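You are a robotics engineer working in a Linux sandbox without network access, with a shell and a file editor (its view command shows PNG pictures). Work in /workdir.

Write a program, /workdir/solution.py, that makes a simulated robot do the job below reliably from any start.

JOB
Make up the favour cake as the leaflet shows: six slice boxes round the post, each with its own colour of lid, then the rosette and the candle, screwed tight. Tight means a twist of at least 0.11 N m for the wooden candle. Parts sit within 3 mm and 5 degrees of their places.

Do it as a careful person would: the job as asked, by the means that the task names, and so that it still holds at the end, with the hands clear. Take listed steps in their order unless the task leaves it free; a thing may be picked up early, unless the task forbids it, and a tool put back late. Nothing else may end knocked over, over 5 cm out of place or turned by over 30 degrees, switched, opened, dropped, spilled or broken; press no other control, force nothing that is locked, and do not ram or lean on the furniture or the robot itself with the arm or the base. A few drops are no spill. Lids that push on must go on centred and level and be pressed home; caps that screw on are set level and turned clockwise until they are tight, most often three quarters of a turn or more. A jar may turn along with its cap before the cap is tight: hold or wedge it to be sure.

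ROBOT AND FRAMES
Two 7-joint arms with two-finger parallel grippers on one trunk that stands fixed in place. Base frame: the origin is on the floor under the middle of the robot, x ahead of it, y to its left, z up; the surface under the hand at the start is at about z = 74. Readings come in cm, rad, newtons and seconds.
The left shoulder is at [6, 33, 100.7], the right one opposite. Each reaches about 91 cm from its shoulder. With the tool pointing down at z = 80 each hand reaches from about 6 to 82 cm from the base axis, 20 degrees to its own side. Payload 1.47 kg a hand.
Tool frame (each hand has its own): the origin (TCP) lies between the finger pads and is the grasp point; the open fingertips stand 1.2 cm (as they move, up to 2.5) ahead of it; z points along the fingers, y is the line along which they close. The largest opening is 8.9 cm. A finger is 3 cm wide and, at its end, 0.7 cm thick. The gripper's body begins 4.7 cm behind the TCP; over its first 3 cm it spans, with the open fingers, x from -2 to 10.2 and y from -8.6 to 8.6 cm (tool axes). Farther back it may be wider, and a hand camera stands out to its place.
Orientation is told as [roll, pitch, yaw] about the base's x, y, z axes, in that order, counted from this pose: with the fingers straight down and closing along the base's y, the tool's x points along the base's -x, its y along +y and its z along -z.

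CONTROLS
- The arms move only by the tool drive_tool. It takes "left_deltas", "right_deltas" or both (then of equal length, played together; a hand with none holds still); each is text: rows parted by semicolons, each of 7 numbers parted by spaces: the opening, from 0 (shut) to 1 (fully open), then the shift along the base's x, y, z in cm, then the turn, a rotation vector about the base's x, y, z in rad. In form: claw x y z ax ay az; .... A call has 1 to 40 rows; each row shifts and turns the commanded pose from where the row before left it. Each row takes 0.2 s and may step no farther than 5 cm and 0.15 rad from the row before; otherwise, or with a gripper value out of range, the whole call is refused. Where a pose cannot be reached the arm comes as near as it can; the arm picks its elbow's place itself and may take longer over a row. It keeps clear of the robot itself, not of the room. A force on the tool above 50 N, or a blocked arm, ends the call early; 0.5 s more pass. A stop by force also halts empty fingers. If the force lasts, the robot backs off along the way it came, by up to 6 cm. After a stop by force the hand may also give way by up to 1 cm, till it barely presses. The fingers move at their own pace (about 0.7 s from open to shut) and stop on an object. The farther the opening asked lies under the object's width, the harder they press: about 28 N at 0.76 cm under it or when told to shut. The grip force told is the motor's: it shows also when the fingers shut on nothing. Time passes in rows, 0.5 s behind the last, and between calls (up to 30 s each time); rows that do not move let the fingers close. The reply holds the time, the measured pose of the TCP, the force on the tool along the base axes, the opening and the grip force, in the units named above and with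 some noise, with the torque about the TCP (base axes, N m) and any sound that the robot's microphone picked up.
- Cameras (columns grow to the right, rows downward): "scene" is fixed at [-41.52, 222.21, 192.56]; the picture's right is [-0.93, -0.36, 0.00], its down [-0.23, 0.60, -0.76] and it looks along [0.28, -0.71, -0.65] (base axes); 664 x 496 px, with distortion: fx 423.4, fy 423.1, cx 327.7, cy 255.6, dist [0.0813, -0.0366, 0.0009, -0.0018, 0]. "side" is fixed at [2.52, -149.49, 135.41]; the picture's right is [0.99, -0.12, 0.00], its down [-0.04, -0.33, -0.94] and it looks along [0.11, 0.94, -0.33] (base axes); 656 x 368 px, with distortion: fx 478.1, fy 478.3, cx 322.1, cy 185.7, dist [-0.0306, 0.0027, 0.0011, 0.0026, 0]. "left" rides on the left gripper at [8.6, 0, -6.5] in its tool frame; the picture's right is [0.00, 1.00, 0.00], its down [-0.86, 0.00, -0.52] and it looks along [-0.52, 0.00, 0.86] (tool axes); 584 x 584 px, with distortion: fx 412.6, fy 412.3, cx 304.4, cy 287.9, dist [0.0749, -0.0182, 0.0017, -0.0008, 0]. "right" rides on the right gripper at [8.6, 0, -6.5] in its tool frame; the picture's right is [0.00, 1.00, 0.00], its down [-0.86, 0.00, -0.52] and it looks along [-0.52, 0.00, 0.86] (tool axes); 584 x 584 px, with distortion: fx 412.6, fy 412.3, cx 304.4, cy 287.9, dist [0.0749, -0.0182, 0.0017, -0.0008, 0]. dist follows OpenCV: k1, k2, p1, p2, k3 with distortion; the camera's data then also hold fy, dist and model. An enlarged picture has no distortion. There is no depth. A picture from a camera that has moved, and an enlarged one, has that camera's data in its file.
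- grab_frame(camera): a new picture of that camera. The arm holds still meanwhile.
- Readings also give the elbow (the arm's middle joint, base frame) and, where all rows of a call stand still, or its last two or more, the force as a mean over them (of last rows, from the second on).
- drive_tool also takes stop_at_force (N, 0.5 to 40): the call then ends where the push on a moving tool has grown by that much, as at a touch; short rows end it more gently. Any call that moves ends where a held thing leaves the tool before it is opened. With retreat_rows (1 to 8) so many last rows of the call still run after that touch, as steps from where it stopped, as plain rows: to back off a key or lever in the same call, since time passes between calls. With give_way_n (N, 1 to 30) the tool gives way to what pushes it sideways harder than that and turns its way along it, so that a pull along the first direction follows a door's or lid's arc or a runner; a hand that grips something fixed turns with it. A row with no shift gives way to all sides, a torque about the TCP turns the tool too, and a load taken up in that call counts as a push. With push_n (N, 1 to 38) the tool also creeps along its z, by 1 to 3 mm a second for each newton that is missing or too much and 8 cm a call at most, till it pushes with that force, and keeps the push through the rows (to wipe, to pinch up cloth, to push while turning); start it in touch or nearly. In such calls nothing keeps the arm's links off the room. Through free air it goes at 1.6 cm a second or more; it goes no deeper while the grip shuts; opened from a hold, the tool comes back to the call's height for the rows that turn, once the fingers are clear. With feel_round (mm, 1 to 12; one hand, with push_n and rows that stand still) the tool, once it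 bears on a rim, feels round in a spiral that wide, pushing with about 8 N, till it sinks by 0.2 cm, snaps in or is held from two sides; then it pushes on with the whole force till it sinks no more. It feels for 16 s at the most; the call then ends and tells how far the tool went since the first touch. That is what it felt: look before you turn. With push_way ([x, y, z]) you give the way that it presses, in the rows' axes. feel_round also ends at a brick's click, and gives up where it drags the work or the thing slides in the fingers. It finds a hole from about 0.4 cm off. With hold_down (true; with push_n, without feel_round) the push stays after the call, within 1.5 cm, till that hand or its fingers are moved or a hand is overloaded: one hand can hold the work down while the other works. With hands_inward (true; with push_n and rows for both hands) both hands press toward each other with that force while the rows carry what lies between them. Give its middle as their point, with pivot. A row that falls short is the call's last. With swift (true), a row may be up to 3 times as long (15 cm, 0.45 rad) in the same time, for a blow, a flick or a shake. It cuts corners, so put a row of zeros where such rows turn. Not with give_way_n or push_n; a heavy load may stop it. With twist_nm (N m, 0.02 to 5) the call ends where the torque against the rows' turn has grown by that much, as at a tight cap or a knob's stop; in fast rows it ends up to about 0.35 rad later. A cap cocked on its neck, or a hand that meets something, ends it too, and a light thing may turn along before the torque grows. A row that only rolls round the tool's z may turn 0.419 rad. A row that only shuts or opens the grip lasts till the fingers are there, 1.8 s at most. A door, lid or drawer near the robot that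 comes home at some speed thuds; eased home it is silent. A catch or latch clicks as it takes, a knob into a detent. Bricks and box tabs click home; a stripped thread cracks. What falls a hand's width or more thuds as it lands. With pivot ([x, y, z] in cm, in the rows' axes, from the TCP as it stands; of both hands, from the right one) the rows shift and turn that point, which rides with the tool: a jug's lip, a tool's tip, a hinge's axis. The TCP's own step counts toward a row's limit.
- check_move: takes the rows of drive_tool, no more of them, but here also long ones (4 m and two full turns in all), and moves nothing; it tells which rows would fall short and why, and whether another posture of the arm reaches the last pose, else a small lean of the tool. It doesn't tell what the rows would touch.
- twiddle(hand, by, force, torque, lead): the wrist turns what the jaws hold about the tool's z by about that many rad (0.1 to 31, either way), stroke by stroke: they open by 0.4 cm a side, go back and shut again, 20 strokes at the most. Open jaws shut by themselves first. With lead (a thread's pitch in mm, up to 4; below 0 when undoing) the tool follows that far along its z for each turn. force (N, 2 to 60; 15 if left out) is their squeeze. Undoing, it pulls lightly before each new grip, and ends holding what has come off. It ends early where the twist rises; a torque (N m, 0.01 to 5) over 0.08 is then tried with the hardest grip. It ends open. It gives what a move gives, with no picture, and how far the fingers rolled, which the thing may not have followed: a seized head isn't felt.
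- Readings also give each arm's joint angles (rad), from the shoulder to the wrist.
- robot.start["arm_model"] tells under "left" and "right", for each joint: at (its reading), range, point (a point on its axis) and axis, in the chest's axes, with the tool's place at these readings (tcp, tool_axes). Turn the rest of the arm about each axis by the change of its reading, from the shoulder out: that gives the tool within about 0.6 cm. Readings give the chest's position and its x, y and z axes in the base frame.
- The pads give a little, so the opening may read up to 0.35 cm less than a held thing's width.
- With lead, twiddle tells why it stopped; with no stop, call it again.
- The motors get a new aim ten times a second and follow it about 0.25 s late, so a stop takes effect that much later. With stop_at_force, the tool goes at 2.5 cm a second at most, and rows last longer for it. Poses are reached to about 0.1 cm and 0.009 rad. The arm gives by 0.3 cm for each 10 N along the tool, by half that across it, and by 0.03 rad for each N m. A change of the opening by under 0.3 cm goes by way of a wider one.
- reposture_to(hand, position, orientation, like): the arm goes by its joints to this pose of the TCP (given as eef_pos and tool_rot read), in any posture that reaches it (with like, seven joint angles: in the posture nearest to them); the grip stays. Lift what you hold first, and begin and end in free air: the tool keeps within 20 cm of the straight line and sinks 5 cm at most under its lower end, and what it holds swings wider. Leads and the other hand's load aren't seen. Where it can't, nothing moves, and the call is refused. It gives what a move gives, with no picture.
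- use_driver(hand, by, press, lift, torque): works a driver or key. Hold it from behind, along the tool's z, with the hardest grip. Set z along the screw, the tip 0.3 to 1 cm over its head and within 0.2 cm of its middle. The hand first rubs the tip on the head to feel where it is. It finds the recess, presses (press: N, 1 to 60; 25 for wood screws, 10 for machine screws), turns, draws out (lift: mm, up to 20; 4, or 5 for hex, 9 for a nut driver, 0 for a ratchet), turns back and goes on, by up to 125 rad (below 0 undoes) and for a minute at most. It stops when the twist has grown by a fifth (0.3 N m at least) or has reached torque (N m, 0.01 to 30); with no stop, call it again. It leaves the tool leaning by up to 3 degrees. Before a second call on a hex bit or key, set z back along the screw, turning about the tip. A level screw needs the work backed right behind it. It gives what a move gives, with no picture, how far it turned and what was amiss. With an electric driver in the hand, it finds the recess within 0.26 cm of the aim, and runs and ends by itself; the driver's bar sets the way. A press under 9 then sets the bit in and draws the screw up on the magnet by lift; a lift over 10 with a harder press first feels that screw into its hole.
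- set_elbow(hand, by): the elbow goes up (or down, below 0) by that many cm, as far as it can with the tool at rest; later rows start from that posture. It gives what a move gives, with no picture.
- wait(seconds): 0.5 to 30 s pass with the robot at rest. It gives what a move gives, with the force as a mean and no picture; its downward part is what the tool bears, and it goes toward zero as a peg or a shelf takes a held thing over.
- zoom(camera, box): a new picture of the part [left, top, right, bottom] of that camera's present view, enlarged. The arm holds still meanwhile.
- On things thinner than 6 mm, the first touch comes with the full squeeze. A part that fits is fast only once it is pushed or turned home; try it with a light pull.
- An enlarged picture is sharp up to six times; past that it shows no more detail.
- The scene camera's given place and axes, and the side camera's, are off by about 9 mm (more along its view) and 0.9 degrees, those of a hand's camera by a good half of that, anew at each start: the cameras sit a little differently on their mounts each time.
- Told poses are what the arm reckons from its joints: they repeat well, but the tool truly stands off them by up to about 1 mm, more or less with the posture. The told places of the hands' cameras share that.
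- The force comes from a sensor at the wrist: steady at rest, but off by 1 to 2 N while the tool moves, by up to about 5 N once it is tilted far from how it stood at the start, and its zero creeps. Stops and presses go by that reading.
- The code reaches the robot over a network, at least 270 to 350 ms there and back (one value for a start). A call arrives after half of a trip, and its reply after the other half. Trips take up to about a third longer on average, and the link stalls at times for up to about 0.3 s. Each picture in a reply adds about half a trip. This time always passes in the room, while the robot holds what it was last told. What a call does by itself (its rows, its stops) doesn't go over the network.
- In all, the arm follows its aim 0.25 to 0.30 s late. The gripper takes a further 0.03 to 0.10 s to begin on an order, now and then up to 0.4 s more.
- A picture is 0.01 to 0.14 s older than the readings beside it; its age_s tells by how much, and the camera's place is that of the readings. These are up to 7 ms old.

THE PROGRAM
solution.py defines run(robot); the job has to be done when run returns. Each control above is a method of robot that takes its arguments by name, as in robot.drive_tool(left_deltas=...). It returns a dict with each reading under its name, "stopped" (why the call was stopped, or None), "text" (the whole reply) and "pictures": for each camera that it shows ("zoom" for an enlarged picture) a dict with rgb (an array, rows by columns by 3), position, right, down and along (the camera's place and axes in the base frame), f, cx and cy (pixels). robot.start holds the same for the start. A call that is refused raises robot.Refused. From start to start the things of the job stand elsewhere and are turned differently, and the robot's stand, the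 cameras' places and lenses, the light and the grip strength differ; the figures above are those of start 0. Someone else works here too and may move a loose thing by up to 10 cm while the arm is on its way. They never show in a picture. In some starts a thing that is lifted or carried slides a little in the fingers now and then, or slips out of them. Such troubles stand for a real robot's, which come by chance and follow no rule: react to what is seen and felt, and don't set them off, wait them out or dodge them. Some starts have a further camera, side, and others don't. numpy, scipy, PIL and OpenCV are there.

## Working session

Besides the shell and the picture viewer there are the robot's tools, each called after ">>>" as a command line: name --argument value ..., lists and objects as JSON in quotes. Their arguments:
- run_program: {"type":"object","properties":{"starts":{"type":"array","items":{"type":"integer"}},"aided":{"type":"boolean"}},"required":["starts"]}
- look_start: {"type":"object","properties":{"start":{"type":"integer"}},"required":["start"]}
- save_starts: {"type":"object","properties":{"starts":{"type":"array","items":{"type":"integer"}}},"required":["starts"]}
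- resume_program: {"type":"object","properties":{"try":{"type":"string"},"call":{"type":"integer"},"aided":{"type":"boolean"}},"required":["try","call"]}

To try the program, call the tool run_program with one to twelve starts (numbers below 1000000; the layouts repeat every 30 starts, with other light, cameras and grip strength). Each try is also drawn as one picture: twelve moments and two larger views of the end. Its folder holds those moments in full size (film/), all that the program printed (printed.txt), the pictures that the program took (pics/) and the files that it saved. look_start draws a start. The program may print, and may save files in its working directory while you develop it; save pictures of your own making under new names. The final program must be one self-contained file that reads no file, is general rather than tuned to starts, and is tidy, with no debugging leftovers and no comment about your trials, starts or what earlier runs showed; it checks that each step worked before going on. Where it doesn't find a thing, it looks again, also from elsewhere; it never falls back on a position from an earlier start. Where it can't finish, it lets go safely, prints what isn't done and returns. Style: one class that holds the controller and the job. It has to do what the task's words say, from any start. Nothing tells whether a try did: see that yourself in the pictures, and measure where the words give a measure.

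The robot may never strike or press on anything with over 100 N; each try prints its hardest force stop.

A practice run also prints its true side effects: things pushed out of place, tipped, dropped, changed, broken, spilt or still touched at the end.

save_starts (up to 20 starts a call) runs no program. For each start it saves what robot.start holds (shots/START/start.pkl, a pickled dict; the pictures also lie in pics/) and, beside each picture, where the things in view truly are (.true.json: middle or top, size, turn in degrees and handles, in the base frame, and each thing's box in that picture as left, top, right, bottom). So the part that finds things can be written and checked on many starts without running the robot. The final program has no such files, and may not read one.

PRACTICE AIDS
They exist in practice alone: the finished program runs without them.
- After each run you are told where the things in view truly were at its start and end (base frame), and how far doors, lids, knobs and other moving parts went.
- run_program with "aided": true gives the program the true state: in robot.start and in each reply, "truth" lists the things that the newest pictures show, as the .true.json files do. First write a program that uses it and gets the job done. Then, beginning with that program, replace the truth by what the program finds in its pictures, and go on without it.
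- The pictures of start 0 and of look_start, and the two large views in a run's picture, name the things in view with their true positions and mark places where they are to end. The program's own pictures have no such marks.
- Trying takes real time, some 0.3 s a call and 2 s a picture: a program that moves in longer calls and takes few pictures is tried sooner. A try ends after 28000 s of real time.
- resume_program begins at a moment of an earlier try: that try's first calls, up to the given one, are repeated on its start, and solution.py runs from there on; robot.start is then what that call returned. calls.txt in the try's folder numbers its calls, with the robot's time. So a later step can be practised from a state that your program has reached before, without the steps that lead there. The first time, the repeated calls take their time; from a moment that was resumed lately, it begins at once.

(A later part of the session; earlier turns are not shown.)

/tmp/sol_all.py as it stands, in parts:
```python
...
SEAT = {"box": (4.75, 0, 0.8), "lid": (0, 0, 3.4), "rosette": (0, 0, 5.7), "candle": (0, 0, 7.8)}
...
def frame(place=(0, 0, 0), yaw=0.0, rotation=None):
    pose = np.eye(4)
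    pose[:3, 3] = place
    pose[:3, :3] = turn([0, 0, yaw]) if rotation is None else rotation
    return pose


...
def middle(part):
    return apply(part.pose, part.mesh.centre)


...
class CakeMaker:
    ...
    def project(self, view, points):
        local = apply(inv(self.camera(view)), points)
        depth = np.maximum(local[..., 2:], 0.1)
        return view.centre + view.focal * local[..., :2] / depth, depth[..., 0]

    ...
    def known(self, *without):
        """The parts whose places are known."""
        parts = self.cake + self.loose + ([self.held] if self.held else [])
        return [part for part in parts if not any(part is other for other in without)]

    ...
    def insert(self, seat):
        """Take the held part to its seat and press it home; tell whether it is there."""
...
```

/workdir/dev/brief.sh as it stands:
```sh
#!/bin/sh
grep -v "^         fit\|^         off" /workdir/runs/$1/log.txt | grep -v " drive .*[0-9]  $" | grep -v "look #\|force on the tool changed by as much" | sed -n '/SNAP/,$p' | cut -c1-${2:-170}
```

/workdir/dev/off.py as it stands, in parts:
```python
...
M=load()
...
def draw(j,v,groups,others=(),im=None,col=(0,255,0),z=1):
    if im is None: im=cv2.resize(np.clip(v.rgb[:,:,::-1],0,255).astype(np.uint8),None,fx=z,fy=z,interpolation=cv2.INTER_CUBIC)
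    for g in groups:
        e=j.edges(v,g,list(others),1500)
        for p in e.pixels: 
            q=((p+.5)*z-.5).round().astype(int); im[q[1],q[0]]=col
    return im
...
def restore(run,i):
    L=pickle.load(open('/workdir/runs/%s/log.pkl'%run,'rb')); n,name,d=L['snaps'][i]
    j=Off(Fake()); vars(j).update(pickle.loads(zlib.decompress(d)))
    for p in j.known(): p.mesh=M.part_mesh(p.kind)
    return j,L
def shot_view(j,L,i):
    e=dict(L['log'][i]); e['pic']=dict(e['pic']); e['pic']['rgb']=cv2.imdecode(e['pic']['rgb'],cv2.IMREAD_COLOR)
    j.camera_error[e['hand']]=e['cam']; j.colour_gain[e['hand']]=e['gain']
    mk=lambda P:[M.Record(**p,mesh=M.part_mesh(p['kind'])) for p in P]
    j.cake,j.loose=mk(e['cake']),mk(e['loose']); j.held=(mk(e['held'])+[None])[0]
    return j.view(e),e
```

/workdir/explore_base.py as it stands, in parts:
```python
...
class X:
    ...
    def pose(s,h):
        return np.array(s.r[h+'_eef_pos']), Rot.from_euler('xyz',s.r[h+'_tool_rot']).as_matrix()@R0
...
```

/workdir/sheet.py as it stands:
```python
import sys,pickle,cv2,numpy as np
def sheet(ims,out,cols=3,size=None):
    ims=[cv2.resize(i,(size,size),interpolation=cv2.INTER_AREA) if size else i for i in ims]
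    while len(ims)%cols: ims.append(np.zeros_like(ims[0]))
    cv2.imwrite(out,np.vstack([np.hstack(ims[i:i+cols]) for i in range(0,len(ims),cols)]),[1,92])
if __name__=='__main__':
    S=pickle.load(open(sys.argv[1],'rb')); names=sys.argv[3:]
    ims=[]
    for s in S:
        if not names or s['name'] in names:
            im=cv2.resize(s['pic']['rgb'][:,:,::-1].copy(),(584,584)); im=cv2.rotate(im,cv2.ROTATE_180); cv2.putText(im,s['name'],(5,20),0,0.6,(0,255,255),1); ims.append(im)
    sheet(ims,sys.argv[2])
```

```bash
cd /workdir && sed -n '/ c219 PICK/,/ c255 INSERT/p' runs/010_start5/log.txt | cut -c1-190 | grep -v "^         fit board" | head -90;  sed -n '/ c297 /,/ c303 SETTLE/p' runs/010_start5/log.txt | cut -c1-190
```

```text
 440.8 c219 PICK brown lid right lean 0 cost 1.9 -> True cpu 0.6
 445.4 c220 drive r 14  [68.27, -6.86, 85.19] F [-0.3, 0.1, -0.3] Tz 0.01 yaw -1.897 ff 28.1 w 1.68  
 445.4 c221 look #70 line_up right
         fit lid sup 0.65 suits 0.85 seen 0.61 d=[0.005, 0.036, -0.002, 0.0, 0.001, 0.002] [brown err [ 0.21  0.01 -0.05] yaw -0.1 tilt 0.3/0]
         fit lid sup 0.66 suits 0.85 seen 0.61 d=[0.008, 0.036, -0.007, 0.001, 0.001, 0.002] [brown err [ 0.21  0.01 -0.05] yaw -0.2 tilt 0.4/0]
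         fit lid sup 0.66 suits 0.85 seen 0.61 d=[0.009, 0.038, -0.01, 0.002, 0.002, 0.003] [brown err [ 0.21  0.01 -0.04] yaw -0.2 tilt 0.4/0]
         off [ 0.087 -0.056  0.006]
 448.4 c222 drive r 5 {'stop_at_force': 4.0} [66.94, -7.38, 84.22] F [-0.4, 0.3, -0.4] Tz 0.02 yaw -1.906 ff 26.9 w 1.68  
 448.4 c223 look #71 line_up right
         fit lid sup 0.67 suits 0.84 seen 0.61 d=[0.026, -0.006, 0.014, 0.003, 0.003, 0.0] [brown err [ 0.17  0.   -0.03] yaw -0.7 tilt 0.2/1]
         fit lid sup 0.66 suits 0.84 seen 0.61 d=[0.031, -0.006, 0.007, 0.004, 0.004, 0.001] [brown err [ 0.17  0.01 -0.03] yaw -0.7 tilt 0.3/1]
         fit lid sup 0.69 suits 0.74 seen 0.66 d=[0.573, -0.318, -0.386, -0.007, -0.025, -0.01] [brown err [0.06 0.59 0.38] yaw -0.1 tilt 1.7/1]
         off [0.115 0.063 0.006]
 450.8 c224 drive r 2 {'stop_at_force': 4.0} [66.8, -7.47, 84.1] F [-0.1, 0.2, -0.2] Tz 0.02 yaw -1.897 ff 28.5 w 1.68  
 450.8 c225 look #72 line_up right
         fit lid sup 0.67 suits 0.84 seen 0.62 d=[-0.017, -0.012, -0.027, 0.001, -0.0, 0.001] [brown err [ 0.14 -0.01 -0.03] yaw -0.2 tilt 0.2/0]
         fit lid sup 0.66 suits 0.83 seen 0.62 d=[0.015, -0.024, -0.067, 0.003, 0.003, 0.002] [brown err [0.14 0.03 0.01] yaw -0.2 tilt 0.3/0]
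         fit lid sup 0.69 suits 0.75 seen 0.67 d=[0.558, -0.287, -0.549, 0.01, -0.007, 0.0] [brown err [0.05 0.63 0.5 ] yaw -0.2 tilt 0.4/0]
         off [ 0.029 -0.037  0.005]
 454.7 c226 drive r 10 {'stop_at_force': 3.5} [66.82, -7.41, 82.47] F [-0.2, -0.1, 0.5] Tz 0.02 yaw -1.906 ff 28.5 w 1.68 STOP stopped in row 10 (right hand): the force on the tool changed b
 454.7 c226 MISS [-0.02  0.04  0.24] 0.006
 456.4 c227 drive r 4 {'stop_at_force': 8.0} [66.86, -7.41, 82.45] F [-1.6, 0.1, 6.1] Tz -0.07 yaw -1.899 ff 28.0 w 1.68  
 456.4 c227 MISS [0.02 0.04 0.42] 0.004
 456.4 c228 look #73 insert right
         fit lid sup 0.41 suits 0.82 seen 0.62 d=[0.076, -0.006, -0.028, -0.0, 0.001, -0.003] [brown err [0.21 0.03 0.05] yaw -0.1 tilt 0.2/0]
         fit lid sup 0.49 suits 0.81 seen 0.61 d=[0.157, -0.026, -0.113, 0.01, -0.08, -0.024] [brown err [0.2  0.04 0.2 ] yaw 1.0 tilt 4.5/0]
         fit lid sup 0.57 suits 0.79 seen 0.62 d=[0.268, -0.051, -0.243, 0.029, -0.065, -0.014] [brown err [0.19 0.18 0.33] yaw 0.4 tilt 4.0/0]
         off [0.205 0.328 0.071]
 459.3 c229 drive r 5  [66.85, -7.43, 83.66] F [-0.2, 0.1, -0.4] Tz 0.02 yaw -1.896 ff 27.5 w 1.68  
 460.7 c230 drive r 2  [66.93, -7.43, 84.16] F [-0.3, 0.1, -0.4] Tz 0.01 yaw -1.906 ff 28.3 w 1.68  
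 462.8 c231 drive r 6  [68.0, -7.11, 84.96] F [-0.2, 0.0, -0.2] Tz 0.02 yaw -1.906 ff 27.6 w 1.68  
 462.8 c232 look #74 line_up right
         fit lid sup 0.64 suits 0.81 seen 0.62 d=[-0.004, 0.003, -0.015, -0.003, 0.011, -0.004] [brown err [0.14 0.19 0.3 ] yaw 0.2 tilt 0.3/4]
         fit lid sup 0.70 suits 0.82 seen 0.65 d=[-0.018, -0.027, 0.019, -0.018, 0.07, 0.015] [brown err [0.12 0.23 0.23] yaw -0.8 tilt 3.7/4]
         off [ 0.139 -0.068  0.066]
 465.6 c233 drive r 5 {'stop_at_force': 4.0} [66.94, -7.66, 83.91] F [-0.2, 0.0, -0.1] Tz 0.02 yaw -1.895 ff 28.0 w 1.68  
 465.6 c234 look #75 line_up right
         fit lid sup 0.61 suits 0.82 seen 0.65 d=[-0.023, -0.021, 0.003, 0.0, 0.003, 0.005] [brown err [0.16 0.24 0.21] yaw -0.4 tilt 0.5/1]
         fit lid sup 0.80 suits 0.82 seen 0.63 d=[-0.141, 0.032, 0.119, -0.003, 0.004, 0.005] [brown err [0.18 0.11 0.09] yaw -0.4 tilt 0.6/1]
         off [ 0.154 -0.11   0.01 ]
 467.8 c235 drive r 2 {'stop_at_force': 4.0} [66.83, -7.55, 83.98] F [-0.4, 0.1, -0.5] Tz 0.01 yaw -1.897 ff 28.1 w 1.68  
 467.8 c236 look #76 line_up right
         fit lid sup 0.77 suits 0.82 seen 0.62 d=[-0.017, 0.037, 0.016, -0.002, 0.0, -0.002] [brown err [0.19 0.07 0.05] yaw -0.4 tilt 0.4/1]
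         fit lid sup 0.83 suits 0.83 seen 0.62 d=[-0.038, 0.041, 0.043, -0.004, -0.001, -0.003] [brown err [0.19 0.04 0.03] yaw -0.3 tilt 0.5/1]
         off [ 0.077 -0.079  0.008]
 470.1 c237 drive r 2 {'stop_at_force': 4.0} [66.83, -7.49, 84.11] F [-0.1, 0.0, -0.2] Tz 0.02 yaw -1.896 ff 27.8 w 1.68  
 470.1 c238 look #77 line_up right
         fit lid sup 0.67 suits 0.84 seen 0.62 d=[-0.033, 0.001, -0.003, 0.0, -0.001, 0.0] [brown err [0.16 0.07 0.07] yaw -0.3 tilt 0.2/1]
         fit lid sup 0.69 suits 0.84 seen 0.62 d=[-0.06, 0.012, 0.025, -0.001, -0.002, 0.0] [brown err [0.17 0.04 0.04] yaw -0.3 tilt 0.3/1]
         off [0.042 0.061 0.004]
 473.9 c239 drive r 10 {'stop_at_force': 3.5} [66.86, -7.44, 82.47] F [-0.3, -0.2, 0.7] Tz 0.03 yaw -1.895 ff 27.4 w 1.68 STOP stopped in row 10 (right hand): the force on the tool changed b
 473.9 c239 MISS [0.01 0.03 0.32] 0.005
 475.6 c240 drive r 4 {'stop_at_force': 8.0} [66.88, -7.46, 82.41] F [-2.8, -0.6, 7.4] Tz 0.02 yaw -1.895 ff 27.9 w 1.68  
 475.6 c240 MISS [0.03 0.01 0.46] 0.008
 475.6 c241 look #78 insert right
         fit lid sup 0.40 suits 0.83 seen 0.62 d=[0.015, 0.002, 0.02, 0.001, 0.002, 0.001] [brown err [0.12 0.04 0.04] yaw -0.3 tilt 0.5/0]
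         fit lid sup 0.55 suits 0.80 seen 0.63 d=[0.259, -0.1, -0.232, 0.013, -0.037, -0.009] [brown err [0.08 0.28 0.33] yaw 0.3 tilt 2.0/0]
         fit lid sup 0.53 suits 0.73 seen 0.68 d=[0.692, -0.347, -0.536, -0.01, 0.003, -0.0] [brown err [0.01 0.8  0.58] yaw -0.2 tilt 0.6/0]
         off [0.237 0.322 0.037]
 478.5 c242 drive r 5  [66.88, -7.51, 83.62] F [-0.1, 0.0, -0.2] Tz 0.01 yaw -1.895 ff 28.1 w 1.68  
 479.8 c243 drive r 2  [66.87, -7.43, 84.14] F [-0.2, 0.2, -0.4] Tz 0.01 yaw -1.895 ff 28.1 w 1.68  
 482.1 c244 drive r 6  [68.16, -7.14, 84.87] F [-0.3, 0.0, -0.3] Tz 0.01 yaw -1.907 ff 27.8 w 1.68  
 482.1 c245 look #79 line_up right
         fit lid sup 0.68 suits 0.80 seen 0.63 d=[0.015, -0.024, -0.026, -0.001, 0.002, -0.005] [brown err [0.1  0.28 0.38] yaw -0.2 tilt 0.2/2]
         fit lid sup 0.60 suits 0.84 seen 0.62 d=[-0.281, 0.111, 0.264, -0.011, 0.039, 0.011] [brown err [ 0.15 -0.01  0.07] yaw -1.0 tilt 2.4/2]
         fit lid sup 0.67 suits 0.85 seen 0.62 d=[-0.289, 0.107, 0.276, -0.016, 0.041, 0.01] [brown err [ 0.15 -0.01  0.05] yaw -1.0 tilt 2.6/2]
         off [ 0.052 -0.021  0.004]
 484.9 c246 drive r 5 {'stop_at_force': 4.0} [66.87, -7.76, 83.83] F [-0.1, -0.2, -0.3] Tz 0.02 yaw -1.907 ff 27.8 w 1.68  
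 484.9 c247 look #80 line_up right
         fit lid sup 0.71 suits 0.80 seen 0.65 d=[0.11, -0.052, 0.023, -0.01, 0.014, 0.008] [brown err [0.11 0.4  0.31] yaw -0.6 tilt 1.1/2]
         fit lid sup 0.74 suits 0.80 seen 0.65 d=[0.138, -0.053, -0.047, -0.007, 0.034, 0.014] [brown err [0.12 0.44 0.37] yaw -0.9 tilt 2.2/2]
         off [0.203 0.005 0.021]
 487.2 c248 drive r 2 {'stop_at_force': 4.0} [66.92, -7.95, 83.8] F [-0.1, 0.2, -0.5] Tz 0.03 yaw -1.906 ff 27.5 w 1.68  
 487.2 c249 look #81 line_up right
         fit lid sup 0.69 suits 0.79 seen 0.65 d=[0.032, -0.061, -0.032, -0.007, 0.005, -0.002] [brown err [0.07 0.42 0.32] yaw -0.4 tilt 0.2/1]
         fit lid sup 0.71 suits 0.79 seen 0.66 d=[0.081, -0.062, -0.135, 0.002, 0.024, 0.006] [brown err [0.08 0.48 0.43] yaw -0.9 tilt 1.1/1]
         fit lid sup 0.83 suits 0.84 seen 0.63 d=[-0.325, 0.137, 0.24, -0.004, 0.028, 0.006] [brown err [0.14 0.04 0.05] yaw -0.9 tilt 1.3/1]
         off [ 0.349 -0.259  0.025]
 489.4 c250 drive r 2 {'stop_at_force': 4.0} [66.87, -7.5, 83.99] F [0.0, -0.2, -0.3] Tz 0.01 yaw -1.896 ff 27.6 w 1.68  
 489.4 c251 look #82 line_up right
         fit lid sup 0.68 suits 0.83 seen 0.62 d=[-0.017, 0.026, -0.013, -0.001, -0.003, -0.003] [brown err [0.19 0.1  0.07] yaw -0.1 tilt 0.1/1]
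         fit lid sup 0.68 suits 0.83 seen 0.62 d=[-0.042, 0.038, 0.011, -0.001, -0.003, -0.003] [brown err [0.19 0.07 0.04] yaw -0.1 tilt 0.1/1]
         off [ 0.021 -0.04   0.004]
 493.3 c252 drive r 10 {'stop_at_force': 3.5} [66.86, -7.49, 82.46] F [-0.2, 0.1, 0.9] Tz 0.02 yaw -1.896 ff 28.5 w 1.68 STOP stopped in row 10 (right hand): the force on the tool changed by
 493.3 c252 MISS [-0.01 -0.    0.33] 0.007
 495.3 c253 drive r 4 {'stop_at_force': 8.0} [66.94, -7.5, 82.44] F [-0.3, -0.2, 0.8] Tz 0.0 yaw -1.896 ff 28.3 w 1.68 STOP stopped in row 4 (right hand): the force on the tool changed by as
 495.3 c253 MISS [ 0.07 -0.01  0.51] 0.005
 495.3 c254 look #83 insert right
         fit lid sup 0.41 suits 0.84 seen 0.63 d=[0.004, -0.012, 0.022, 0.001, 0.004, -0.001] [brown err [0.15 0.02 0.09] yaw -0.1 tilt 0.4/0]
         fit lid sup 0.42 suits 0.84 seen 0.63 d=[-0.045, 0.009, 0.07, -0.002, 0.014, 0.003] [brown err [ 0.15 -0.03  0.04] yaw -0.3 tilt 0.8/0]
 582.0 c297 drive r 10 {'stop_at_force': 3.5} [61.21, -15.81, 82.42] F [-0.3, 0.2, 0.8] Tz 0.02 yaw -2.971 ff 27.9 w 1.68 STOP stopped in row 10 (right hand): the force on the tool changed b
 582.0 c297 MISS [ 0.06 -0.03  0.2 ] 0.007
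 583.5 c298 drive r 3 {'stop_at_force': 8.0} [61.23, -15.81, 82.38] F [-0.8, 0.0, 5.9] Tz 0.01 yaw -2.971 ff 28.0 w 1.68  
 583.5 c298 MISS [ 0.08 -0.03  0.36] 0.008
 583.5 c299 look #95 insert right
         fit lid sup 0.88 suits 0.73 seen 0.64 d=[-0.006, 0.051, -0.013, -0.004, 0.002, -0.001] [pink  err [ 0.1  -0.08 -0.02] yaw -0.8 tilt 0.3/0]
         fit lid sup 0.88 suits 0.73 seen 0.64 d=[-0.004, 0.05, -0.015, -0.004, 0.003, -0.001] [pink  err [ 0.1  -0.08 -0.02] yaw -0.8 tilt 0.3/0]
         fit board+8 sup 0.61 suits 0.83 seen 0.48 d=[-0.003, -0.063, 0.017, -0.001, -0.002, -0.003] [cake  err [ 0.18 -0.09  0.09] yaw -0.6 tilt 0.1/0]
         off [ 0.109 -0.027  0.006]
 583.5 c299 INSERT -> True missing [] cpu 1.1
 586.3 c300 drive r 2  [61.23, -15.8, 82.38] F [0.1, -0.1, 0.1] Tz 0.02 yaw -2.966 ff 0.1 w 3.56  
 588.5 c301 drive r 6  [61.12, -15.72, 91.04] F [0.0, 0.2, -0.2] Tz 0.03 yaw -2.966 ff 0.0 w 3.56  
 589.9 c302 drive r 2  [61.21, -15.68, 91.38] F [-0.1, 0.1, -0.1] Tz 0.02 yaw -2.966 ff 0.1 w 3.56  
 589.9 c303 look #96 attempt right
         fit board+8 sup 0.59 suits 0.80 seen 0.83 d=[-0.006, 0.045, 0.015, 0.0, -0.0, 0.002] [cake  err [ 0.18 -0.04  0.09] yaw -0.5 tilt 0.0/0]
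         fit lid sup 0.62 suits 0.92 seen 1.00 d=[-0.039, -0.117, 0.111, -0.085, 0.009, -0.019] [pink  err [ 0.03 -0.02  0.11] yaw -1.8 tilt 4.9/0]
         off [0.123 0.111 0.087]
         off [0.123 0.111 0.087]
 589.9 c303 SETTLE pink lid False off [0.123 0.111 0.087] [pink  err [ 0.03 -0.02  0.11] yaw -1.8 tilt 4.9/0] cpu 0.2
```

```bash
cd /workdir && sed -n '/SNAP 14/,$p' runs/010_start1/log.txt | cut -c1-260 | grep -v "^         fit board" | tail -110; sh dev/brief.sh 010_start2 | grep -v "True\|SNAP\|MISS \[.\{1,22\}\] 0.0[01]"
```

```text
 559.8 c292 SNAP 14 candle
 567.3 c293 drive l 30  [65.08, 0.52, 87.41] F [-0.7, 0.0, -0.7] Tz 0.01 yaw 0.41 ff 0.0 w 3.96  
 568.4 c294 drive l 3  [65.17, 0.54, 87.41] F [-0.5, 0.3, -1.0] Tz 0.01 yaw 0.389 ff 0.0 w 3.96  
 569.4 c295 drive l 2  [65.35, 0.6, 87.45] F [-0.2, 0.3, -0.6] Tz 0.01 yaw 0.371 ff 0.0 w 3.96  
 569.4 c295 MISS [-0.57  0.29  0.16] 0.110
 569.4 c295 PICK None candle left lean 0 cost 1.6 -> False cpu 0.0
 569.4 c295 SNAP 15 candle
 570.9 c296 drive l 12  [65.44, 0.66, 87.46] F [-0.5, 0.5, -0.8] Tz 0.0 yaw 0.648 ff 0.1 w 3.96  
 572.2 c297 drive l 10  [65.53, 0.76, 87.43] F [-0.2, 0.3, -0.5] Tz 0.0 yaw 0.857 ff 0.1 w 3.96  
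 573.5 c298 drive l 8  [65.69, 0.9, 87.41] F [-0.3, 0.4, -0.9] Tz 0.01 yaw 1.064 ff 0.1 w 3.96  
 573.5 c298 MISS [-0.23  0.59  0.12] 0.768
 573.5 c298 PICK None candle left lean 0 cost 1.6 -> False cpu 0.0
 573.5 c298 SNAP 16 candle
 575.0 c299 drive l 18  [65.8, 0.95, 87.39] F [-0.5, 0.5, -1.1] Tz 0.01 yaw 1.419 ff 0.0 w 3.96  
 576.7 c300 drive l 16  [65.85, 0.99, 87.3] F [-0.2, 0.3, -0.9] Tz 0.0 yaw 1.812 ff 0.0 w 3.96  
 578.1 c301 drive l 13  [65.9, 0.98, 87.3] F [-0.5, 0.5, -0.8] Tz 0.01 yaw 2.156 ff 0.1 w 3.96  
 578.1 c301 MISS [-0.02  0.67  0.01] 1.247
 578.1 c301 PICK None candle left lean 0 cost 1.6 -> False cpu 0.0
 578.1 c301 SNAP 17 candle
 582.9 c302 drive l 15  [30.2, 46.14, 102.04] F [-0.5, 0.7, -0.5] Tz -0.03 yaw 3.137 ff 0.1 w 8.89  
 585.0 c303 drive l 2  [29.89, 46.03, 101.95] F [-0.4, 0.7, -0.9] Tz -0.05 yaw -3.138 ff 0.1 w 8.89  
 589.5 c304 drive r 15  [65.97, 0.33, 87.32] F [0.0, 0.1, 0.0] Tz 0.0 yaw 2.096 ff 0.1 w 4.0  
 589.5 c305 look #105 pick right
         fit candle sup 0.60 suits 0.91 seen 1.00 d=[-0.155, 0.041, -0.012, 0.001, 0.001, 0.031] [woode err [-0.13  0.04 -0.02] yaw 0.0 tilt 0.0/0]
 591.9 c306 drive r 4  [65.74, 0.31, 83.25] F [0.0, -0.1, -0.1] Tz 0.0 yaw 2.126 ff 0.0 w 4.0  
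 594.9 c307 drive r 11 {'stop_at_force': 4.0} [65.71, 0.35, 78.27] F [0.0, 0.0, 0.0] Tz -0.01 yaw 2.126 ff 0.1 w 4.0  
 596.5 c308 drive r 2  [65.72, 0.35, 78.29] F [0.1, -0.1, 0.0] Tz 0.0 yaw 2.122 ff 28.1 w 2.02  
 598.2 c309 drive r 4  [65.83, 0.3, 80.73] F [0.1, -0.2, -0.2] Tz 0.0 yaw 2.122 ff 27.4 w 2.02  
 598.2 c310 look #106 pick right
         fit candle sup 0.86 suits 0.77 seen 0.96 d=[-0.037, 0.065, 0.034, 0.003, -0.001, -0.0] [woode err [-0.15  0.1  -0.  ] yaw -0.0 tilt 0.1/0]
         fit candle sup 0.87 suits 0.77 seen 0.96 d=[-0.111, 0.063, 0.104, 0.003, 0.013, -0.0] [woode err [-0.19  0.17 -0.07] yaw -0.0 tilt 0.8/0]
 598.2 c310 PICK None candle right lean 0 cost 1.9 -> True cpu 0.4
 601.8 c311 drive r 10  [47.3, 3.15, 88.6] F [0.0, 0.0, -0.1] Tz 0.0 yaw 1.861 ff 28.4 w 2.02  
 601.8 c312 look #107 line_up right
         fit candle sup 0.76 suits 0.68 seen 0.95 d=[0.017, 0.024, 0.051, 0.004, 0.003, 0.0] [woode err [-0.2   0.14 -0.08] yaw 0.0 tilt 0.1/0]
         fit candle sup 0.75 suits 0.68 seen 0.95 d=[-0.044, 0.023, 0.111, 0.004, 0.017, -0.0] [woode err [-0.22  0.21 -0.14] yaw -0.0 tilt 0.9/0]
         fit candle sup 0.75 suits 0.69 seen 0.95 d=[-0.052, 0.022, 0.12, 0.004, 0.018, -0.0] [woode err [-0.23  0.22 -0.15] yaw -0.0 tilt 1.0/0]
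         off [0.146 0.016 0.002]
 604.5 c313 drive r 5 {'stop_at_force': 4.0} [47.22, 3.23, 86.99] F [-0.1, -0.1, 0.0] Tz 0.0 yaw 1.861 ff 27.7 w 2.02  
 604.5 c314 look #108 line_up right
         fit candle sup 0.70 suits 0.70 seen 0.94 d=[-0.007, 0.016, 0.008, 0.0, 0.005, 0.0] [woode err [-0.2   0.13 -0.1 ] yaw 0.0 tilt 0.3/0]
         fit candle sup 0.71 suits 0.70 seen 0.94 d=[-0.061, 0.011, 0.059, 0.002, 0.019, 0.0] [woode err [-0.22  0.19 -0.15] yaw 0.0 tilt 1.1/0]
         fit candle sup 0.69 suits 0.70 seen 0.94 d=[-0.065, 0.011, 0.064, 0.002, 0.02, -0.0] [woode err [-0.22  0.2  -0.16] yaw 0.0 tilt 1.1/0]
         off [ 0.042 -0.002  0.006]
 607.5 c315 drive r 6 {'stop_at_force': 3.5} [47.16, 3.2, 86.13] F [-0.1, -0.1, 0.7] Tz -0.01 yaw 1.86 ff 27.6 w 2.02 STOP stopped in row 6 (right hand): the force on the tool changed by as much as was asked; the commanded pose now l 
 607.5 c315 MISS [-0.04 -0.03  0.14] 0.002
 607.5 c316 look #109 insert right
         fit candle sup 0.75 suits 0.68 seen 0.94 d=[-0.034, -0.004, -0.016, -0.0, 0.006, 0.0] [woode err [-0.17  0.14 -0.05] yaw 0.0 tilt 0.3/0]
         fit candle sup 0.77 suits 0.69 seen 0.94 d=[-0.098, -0.004, 0.041, -0.001, 0.02, -0.0] [woode err [-0.19  0.22 -0.1 ] yaw -0.0 tilt 1.1/0]
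         fit candle sup 0.77 suits 0.69 seen 0.94 d=[-0.105, -0.005, 0.048, -0.0, 0.021, -0.0] [woode err [-0.19  0.22 -0.11] yaw 0.0 tilt 1.1/0]
         off [ 0.049 -0.045  0.005]
 607.5 c316 INSERT -> True missing [] cpu 1.1
 609.8 c317 drive r 2  [47.16, 3.2, 86.13] F [0.1, -0.1, 0.1] Tz 0.0 yaw 1.86 ff 0.0 w 3.96  
 611.8 c318 drive r 6  [47.23, 3.14, 95.18] F [-0.1, 0.1, -0.1] Tz -0.01 yaw 1.86 ff 0.1 w 3.96  
 611.8 c319 look #110 attempt right
         fit candle sup 0.77 suits 0.68 seen 1.00 d=[-0.024, 0.036, -0.051, -0.003, -0.006, 0.004] [woode err [-0.13  0.12 -0.05] yaw 0.0 tilt 0.4/0]
         off [ 0.044 -0.051  0.007]
         fit candle sup 0.76 suits 0.68 seen 1.00 d=[-0.023, 0.024, -0.0, 0.0, -0.001, 0.001] [woode err [-0.13  0.08 -0.  ] yaw -0.0 tilt 0.0/0]
         off [ 0.032 -0.     0.001]
 611.8 c319 SETTLE candle True off [ 0.032 -0.     0.001] [woode err [-0.13  0.08 -0.  ] yaw -0.0 tilt 0.0/0] cpu 0.2
 611.8 c319 SNAP 18 screw
 616.0 c320 drive r 13  [47.13, 3.14, 95.02] F [0.0, -0.1, 0.0] Tz 0.0 yaw -2.845 ff 0.1 w 3.96  
 616.0 c321 look #111 take_candle right
 618.2 c322 drive r 3  [46.99, 3.25, 92.63] F [0.0, -0.2, 0.1] Tz 0.0 yaw -2.847 ff 0.0 w 3.96  
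 622.0 c323 drive r 15 {'stop_at_force': 4.0} [47.03, 3.17, 85.97] F [0.0, 0.0, 0.3] Tz 0.0 yaw -2.845 ff 0.1 w 3.96  
 623.7 c324 drive r 2  [47.05, 3.16, 86.01] F [0.7, -0.6, 0.3] Tz 0.02 yaw -2.836 ff 28.0 w 2.02  
 623.7 c324 TAKE_CANDLE -> True missing [] cpu 0.2
 663.6 c325 TWIDDLE {'hand': 'right', 'by': 12, 'force': 15, 'torque': 0.07, 'lead': 1.25} [47.0, 3.19, 85.75] [0.007, 0.003, 0.86] None ['chest position: [0.02, -0.01, 100.69]', 'chest axes: [[1.0, 0.0, 0.0], [0.0, 1.0, 0.0], [0.0, 0.0, 1.0]]', 'fingers rolle
 711.6 c326 TWIDDLE {'hand': 'right', 'by': 12, 'force': 15, 'torque': 0.07, 'lead': 1.25} [46.98, 3.24, 85.52] [0.014, -0.002, 1.419] None ['chest position: [0.02, -0.01, 100.69]', 'chest axes: [[1.0, 0.0, 0.0], [0.0, 1.0, 0.0], [0.0, 0.0, 1.0]]', 'fingers ro
 759.4 c327 TWIDDLE {'hand': 'right', 'by': 12, 'force': 15, 'torque': 0.07, 'lead': 1.25} [46.95, 3.12, 85.24] [-0.002, -0.012, 1.976] None ['chest position: [0.02, -0.01, 100.69]', 'chest axes: [[1.0, 0.0, 0.0], [0.0, 1.0, 0.0], [0.0, 0.0, 1.0]]', 'fingers r
 780.8 c328 TWIDDLE {'hand': 'right', 'by': 12, 'force': 15, 'torque': 0.07, 'lead': 1.25} [46.96, 3.16, 85.24] [-0.009, 0.0, -2.62] 'the twist at the wrist rose to the torque asked for' ['chest axes: [[1.0, 0.0, 0.0], [0.0, 1.0, 0.0], [0.0, 0.0, 1.0]]', 'fing
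 782.5 c329 drive r 2  [46.96, 3.16, 85.25] F [-0.1, -0.5, 0.0] Tz 0.03 yaw -2.62 ff 27.8 w 2.02  
 784.1 c330 drive r 4 {'push_n': 10} [46.97, 3.18, 85.24] F [-4.3, -4.2, 11.4] Tz 0.01 yaw -2.62 ff 27.7 w 2.02  
 790.5 c331 drive r 36 {'push_n': 10, 'twist_nm': 0.135} [47.01, 3.21, 85.21] F [0.0, 0.0, 0.4] Tz -0.06 yaw -3.081 ff 27.6 w 1.94 STOP stopped in row 16 (right hand): the torque grew by the amount asked; the commanded pose is now the measured on 
 790.5 c331 TWIST_HOME -> True missing [] cpu 0.2
 792.0 c332 drive r 2  [47.01, 3.21, 85.2] F [0.2, -0.1, -0.1] Tz 0.0 yaw -3.081 ff 0.0 w 3.96  
 794.1 c333 drive r 6  [47.03, 3.2, 94.8] F [0.0, 0.0, 0.0] Tz 0.0 yaw -3.081 ff 0.1 w 3.96  
 794.1 c334 look #112 screw_candle right
         fit lid sup 0.61 suits 0.87 seen 0.95 d=[0.009, 0.028, -0.02, 0.003, 0.003, 0.001] [cream err [-0.15  0.06 -0.02] yaw 0.3 tilt 0.3/0]
         fit lid sup 0.50 suits 0.88 seen 0.93 d=[-0.001, -0.027, -0.111, -0.004, 0.002, 0.001] [brown err [-0.16  0.09 -0.11] yaw 0.5 tilt 0.3/0]
         fit lid sup 0.74 suits 0.93 seen 0.94 d=[-0.042, 0.069, 0.124, 0.004, 0.004, -0.009] [pink  err [-0.11  0.02  0.13] yaw -0.0 tilt 0.3/0]
         fit lid sup 0.78 suits 0.87 seen 0.85 d=[-0.041, 0.03, -0.114, -0.001, -0.007, -0.002] [pink  err [-0.16  0.02 -0.11] yaw 0.7 tilt 0.4/0]
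         fit lid sup 0.84 suits 0.74 seen 0.74 d=[0.077, 0.06, -0.029, -0.0, -0.005, 0.007] [cream err [-0.17  0.01 -0.02] yaw -0.2 tilt 0.3/0]
         fit lid sup 0.74 suits 0.90 seen 0.85 d=[0.006, -0.063, -0.079, 0.004, 0.006, 0.002] [brown err [-0.15 -0.07 -0.07] yaw 0.7 tilt 0.4/0]
         fit rosette sup 0.84 suits 0.95 seen 0.73 d=[-0.015, -0.032, -0.029, -0.004, 0.003, -0.013] [gold  err [-0.14  0.   -0.03] yaw -0.0 tilt 0.3/0]
         fit candle sup 0.86 suits 0.77 seen 0.99 d=[-0.045, -0.061, -0.142, -0.001, 0.001, -0.002] [woode err [-0.21  0.04 -0.14] yaw -0.0 tilt 0.0/0]
 794.1 c334 SCREW_CANDLE -> None missing [] cpu 1.0
 798.6 c335 drive r 13  [29.95, -45.94, 101.94] F [-0.1, -0.2, 0.0] Tz 0.02 yaw -3.138 ff 0.1 w 8.89  
 247.4 c118 PLAN_STOPOVER [ 53. -48.  74.] cpu 0.1
 258.6 c124 found in #47 box cream [ 78.2 -37.   74. ] tilt 0 sup 0.85 suits 0.84 seen 0.78 [cream err [-0.14  0.06  0.03] yaw 0.1 tilt 0.0/0]
 258.6 c124 PICK cream box right lean 20 cost 5.7 -> False cpu 1.1
 292.6 c140 PLAN_STOPOVER [47. 39. 74.] cpu 0.1
 691.0 c326 TWIDDLE {'hand': 'right', 'by': 12, 'force': 15, 'torque': 0.07, 'lead': 1.25} [62.88, -6.39, 85.91] [-0.007, 0.005, 0.573] None ['chest position: [-0.0, -0.0
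 738.7 c327 TWIDDLE {'hand': 'right', 'by': 12, 'force': 15, 'torque': 0.07, 'lead': 1.25} [62.96, -6.38, 85.76] [0.007, 0.011, 1.134] None ['chest position: [-0.0, -0.0,
 786.1 c328 TWIDDLE {'hand': 'right', 'by': 12, 'force': 15, 'torque': 0.07, 'lead': 1.25} [62.97, -6.32, 85.44] [0.019, 0.005, 1.702] None ['chest position: [-0.0, -0.0,
 807.8 c329 TWIDDLE {'hand': 'right', 'by': 12, 'force': 15, 'torque': 0.07, 'lead': 1.25} [62.97, -6.31, 85.41] [0.0, -0.023, -2.805] 'the twist at the wrist rose to the
 817.9 c332 drive r 36 {'push_n': 10, 'twist_nm': 0.135} [63.02, -6.28, 85.39] F [-0.1, 0.8, 0.9] Tz -0.07 yaw 3.005 ff 27.7 w 1.99 STOP stopped in row 18 (right hand): t
 821.5 c335 SCREW_CANDLE -> None missing [] cpu 1.1
```

```bash
cd /workdir && cat > /tmp/t2.py <<'EOF'
import sys; sys.path.insert(0,'/workdir/dev')
from off import *
np.set_printoptions(precision=2,suppress=True)
j,L=restore('010_start5',8)
ims=[]
for i in (69,73,80,96):
    v,e=shot_view(j,L,i)
    p=j.held or j.loose[-1]
    if i==96: p.pose=j.cake[0].pose@j.cake[3].seat@M.frame(M.SEAT['lid'])
    c=j.project(v,M.middle(p))[0]*2
    im=draw(j,v,[[p]],j.known(p),z=2); raw=draw(j,v,[],z=2)
    x,y=np.clip(c-300,0,1168-600).astype(int)
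    ims+=[raw[y:y+600,x:x+600],im[y:y+600,x:x+600]]
cv2.imwrite('/tmp/a.png',np.vstack([np.hstack(ims[:4:2]+ims[4::2][:1]),np.hstack(ims[1:4:2]+ims[5::2][:1])]))
cv2.imwrite('/tmp/b.png',np.hstack(ims[6:]))
EOF
python /tmp/t2.py
```

```text
(no output)
```

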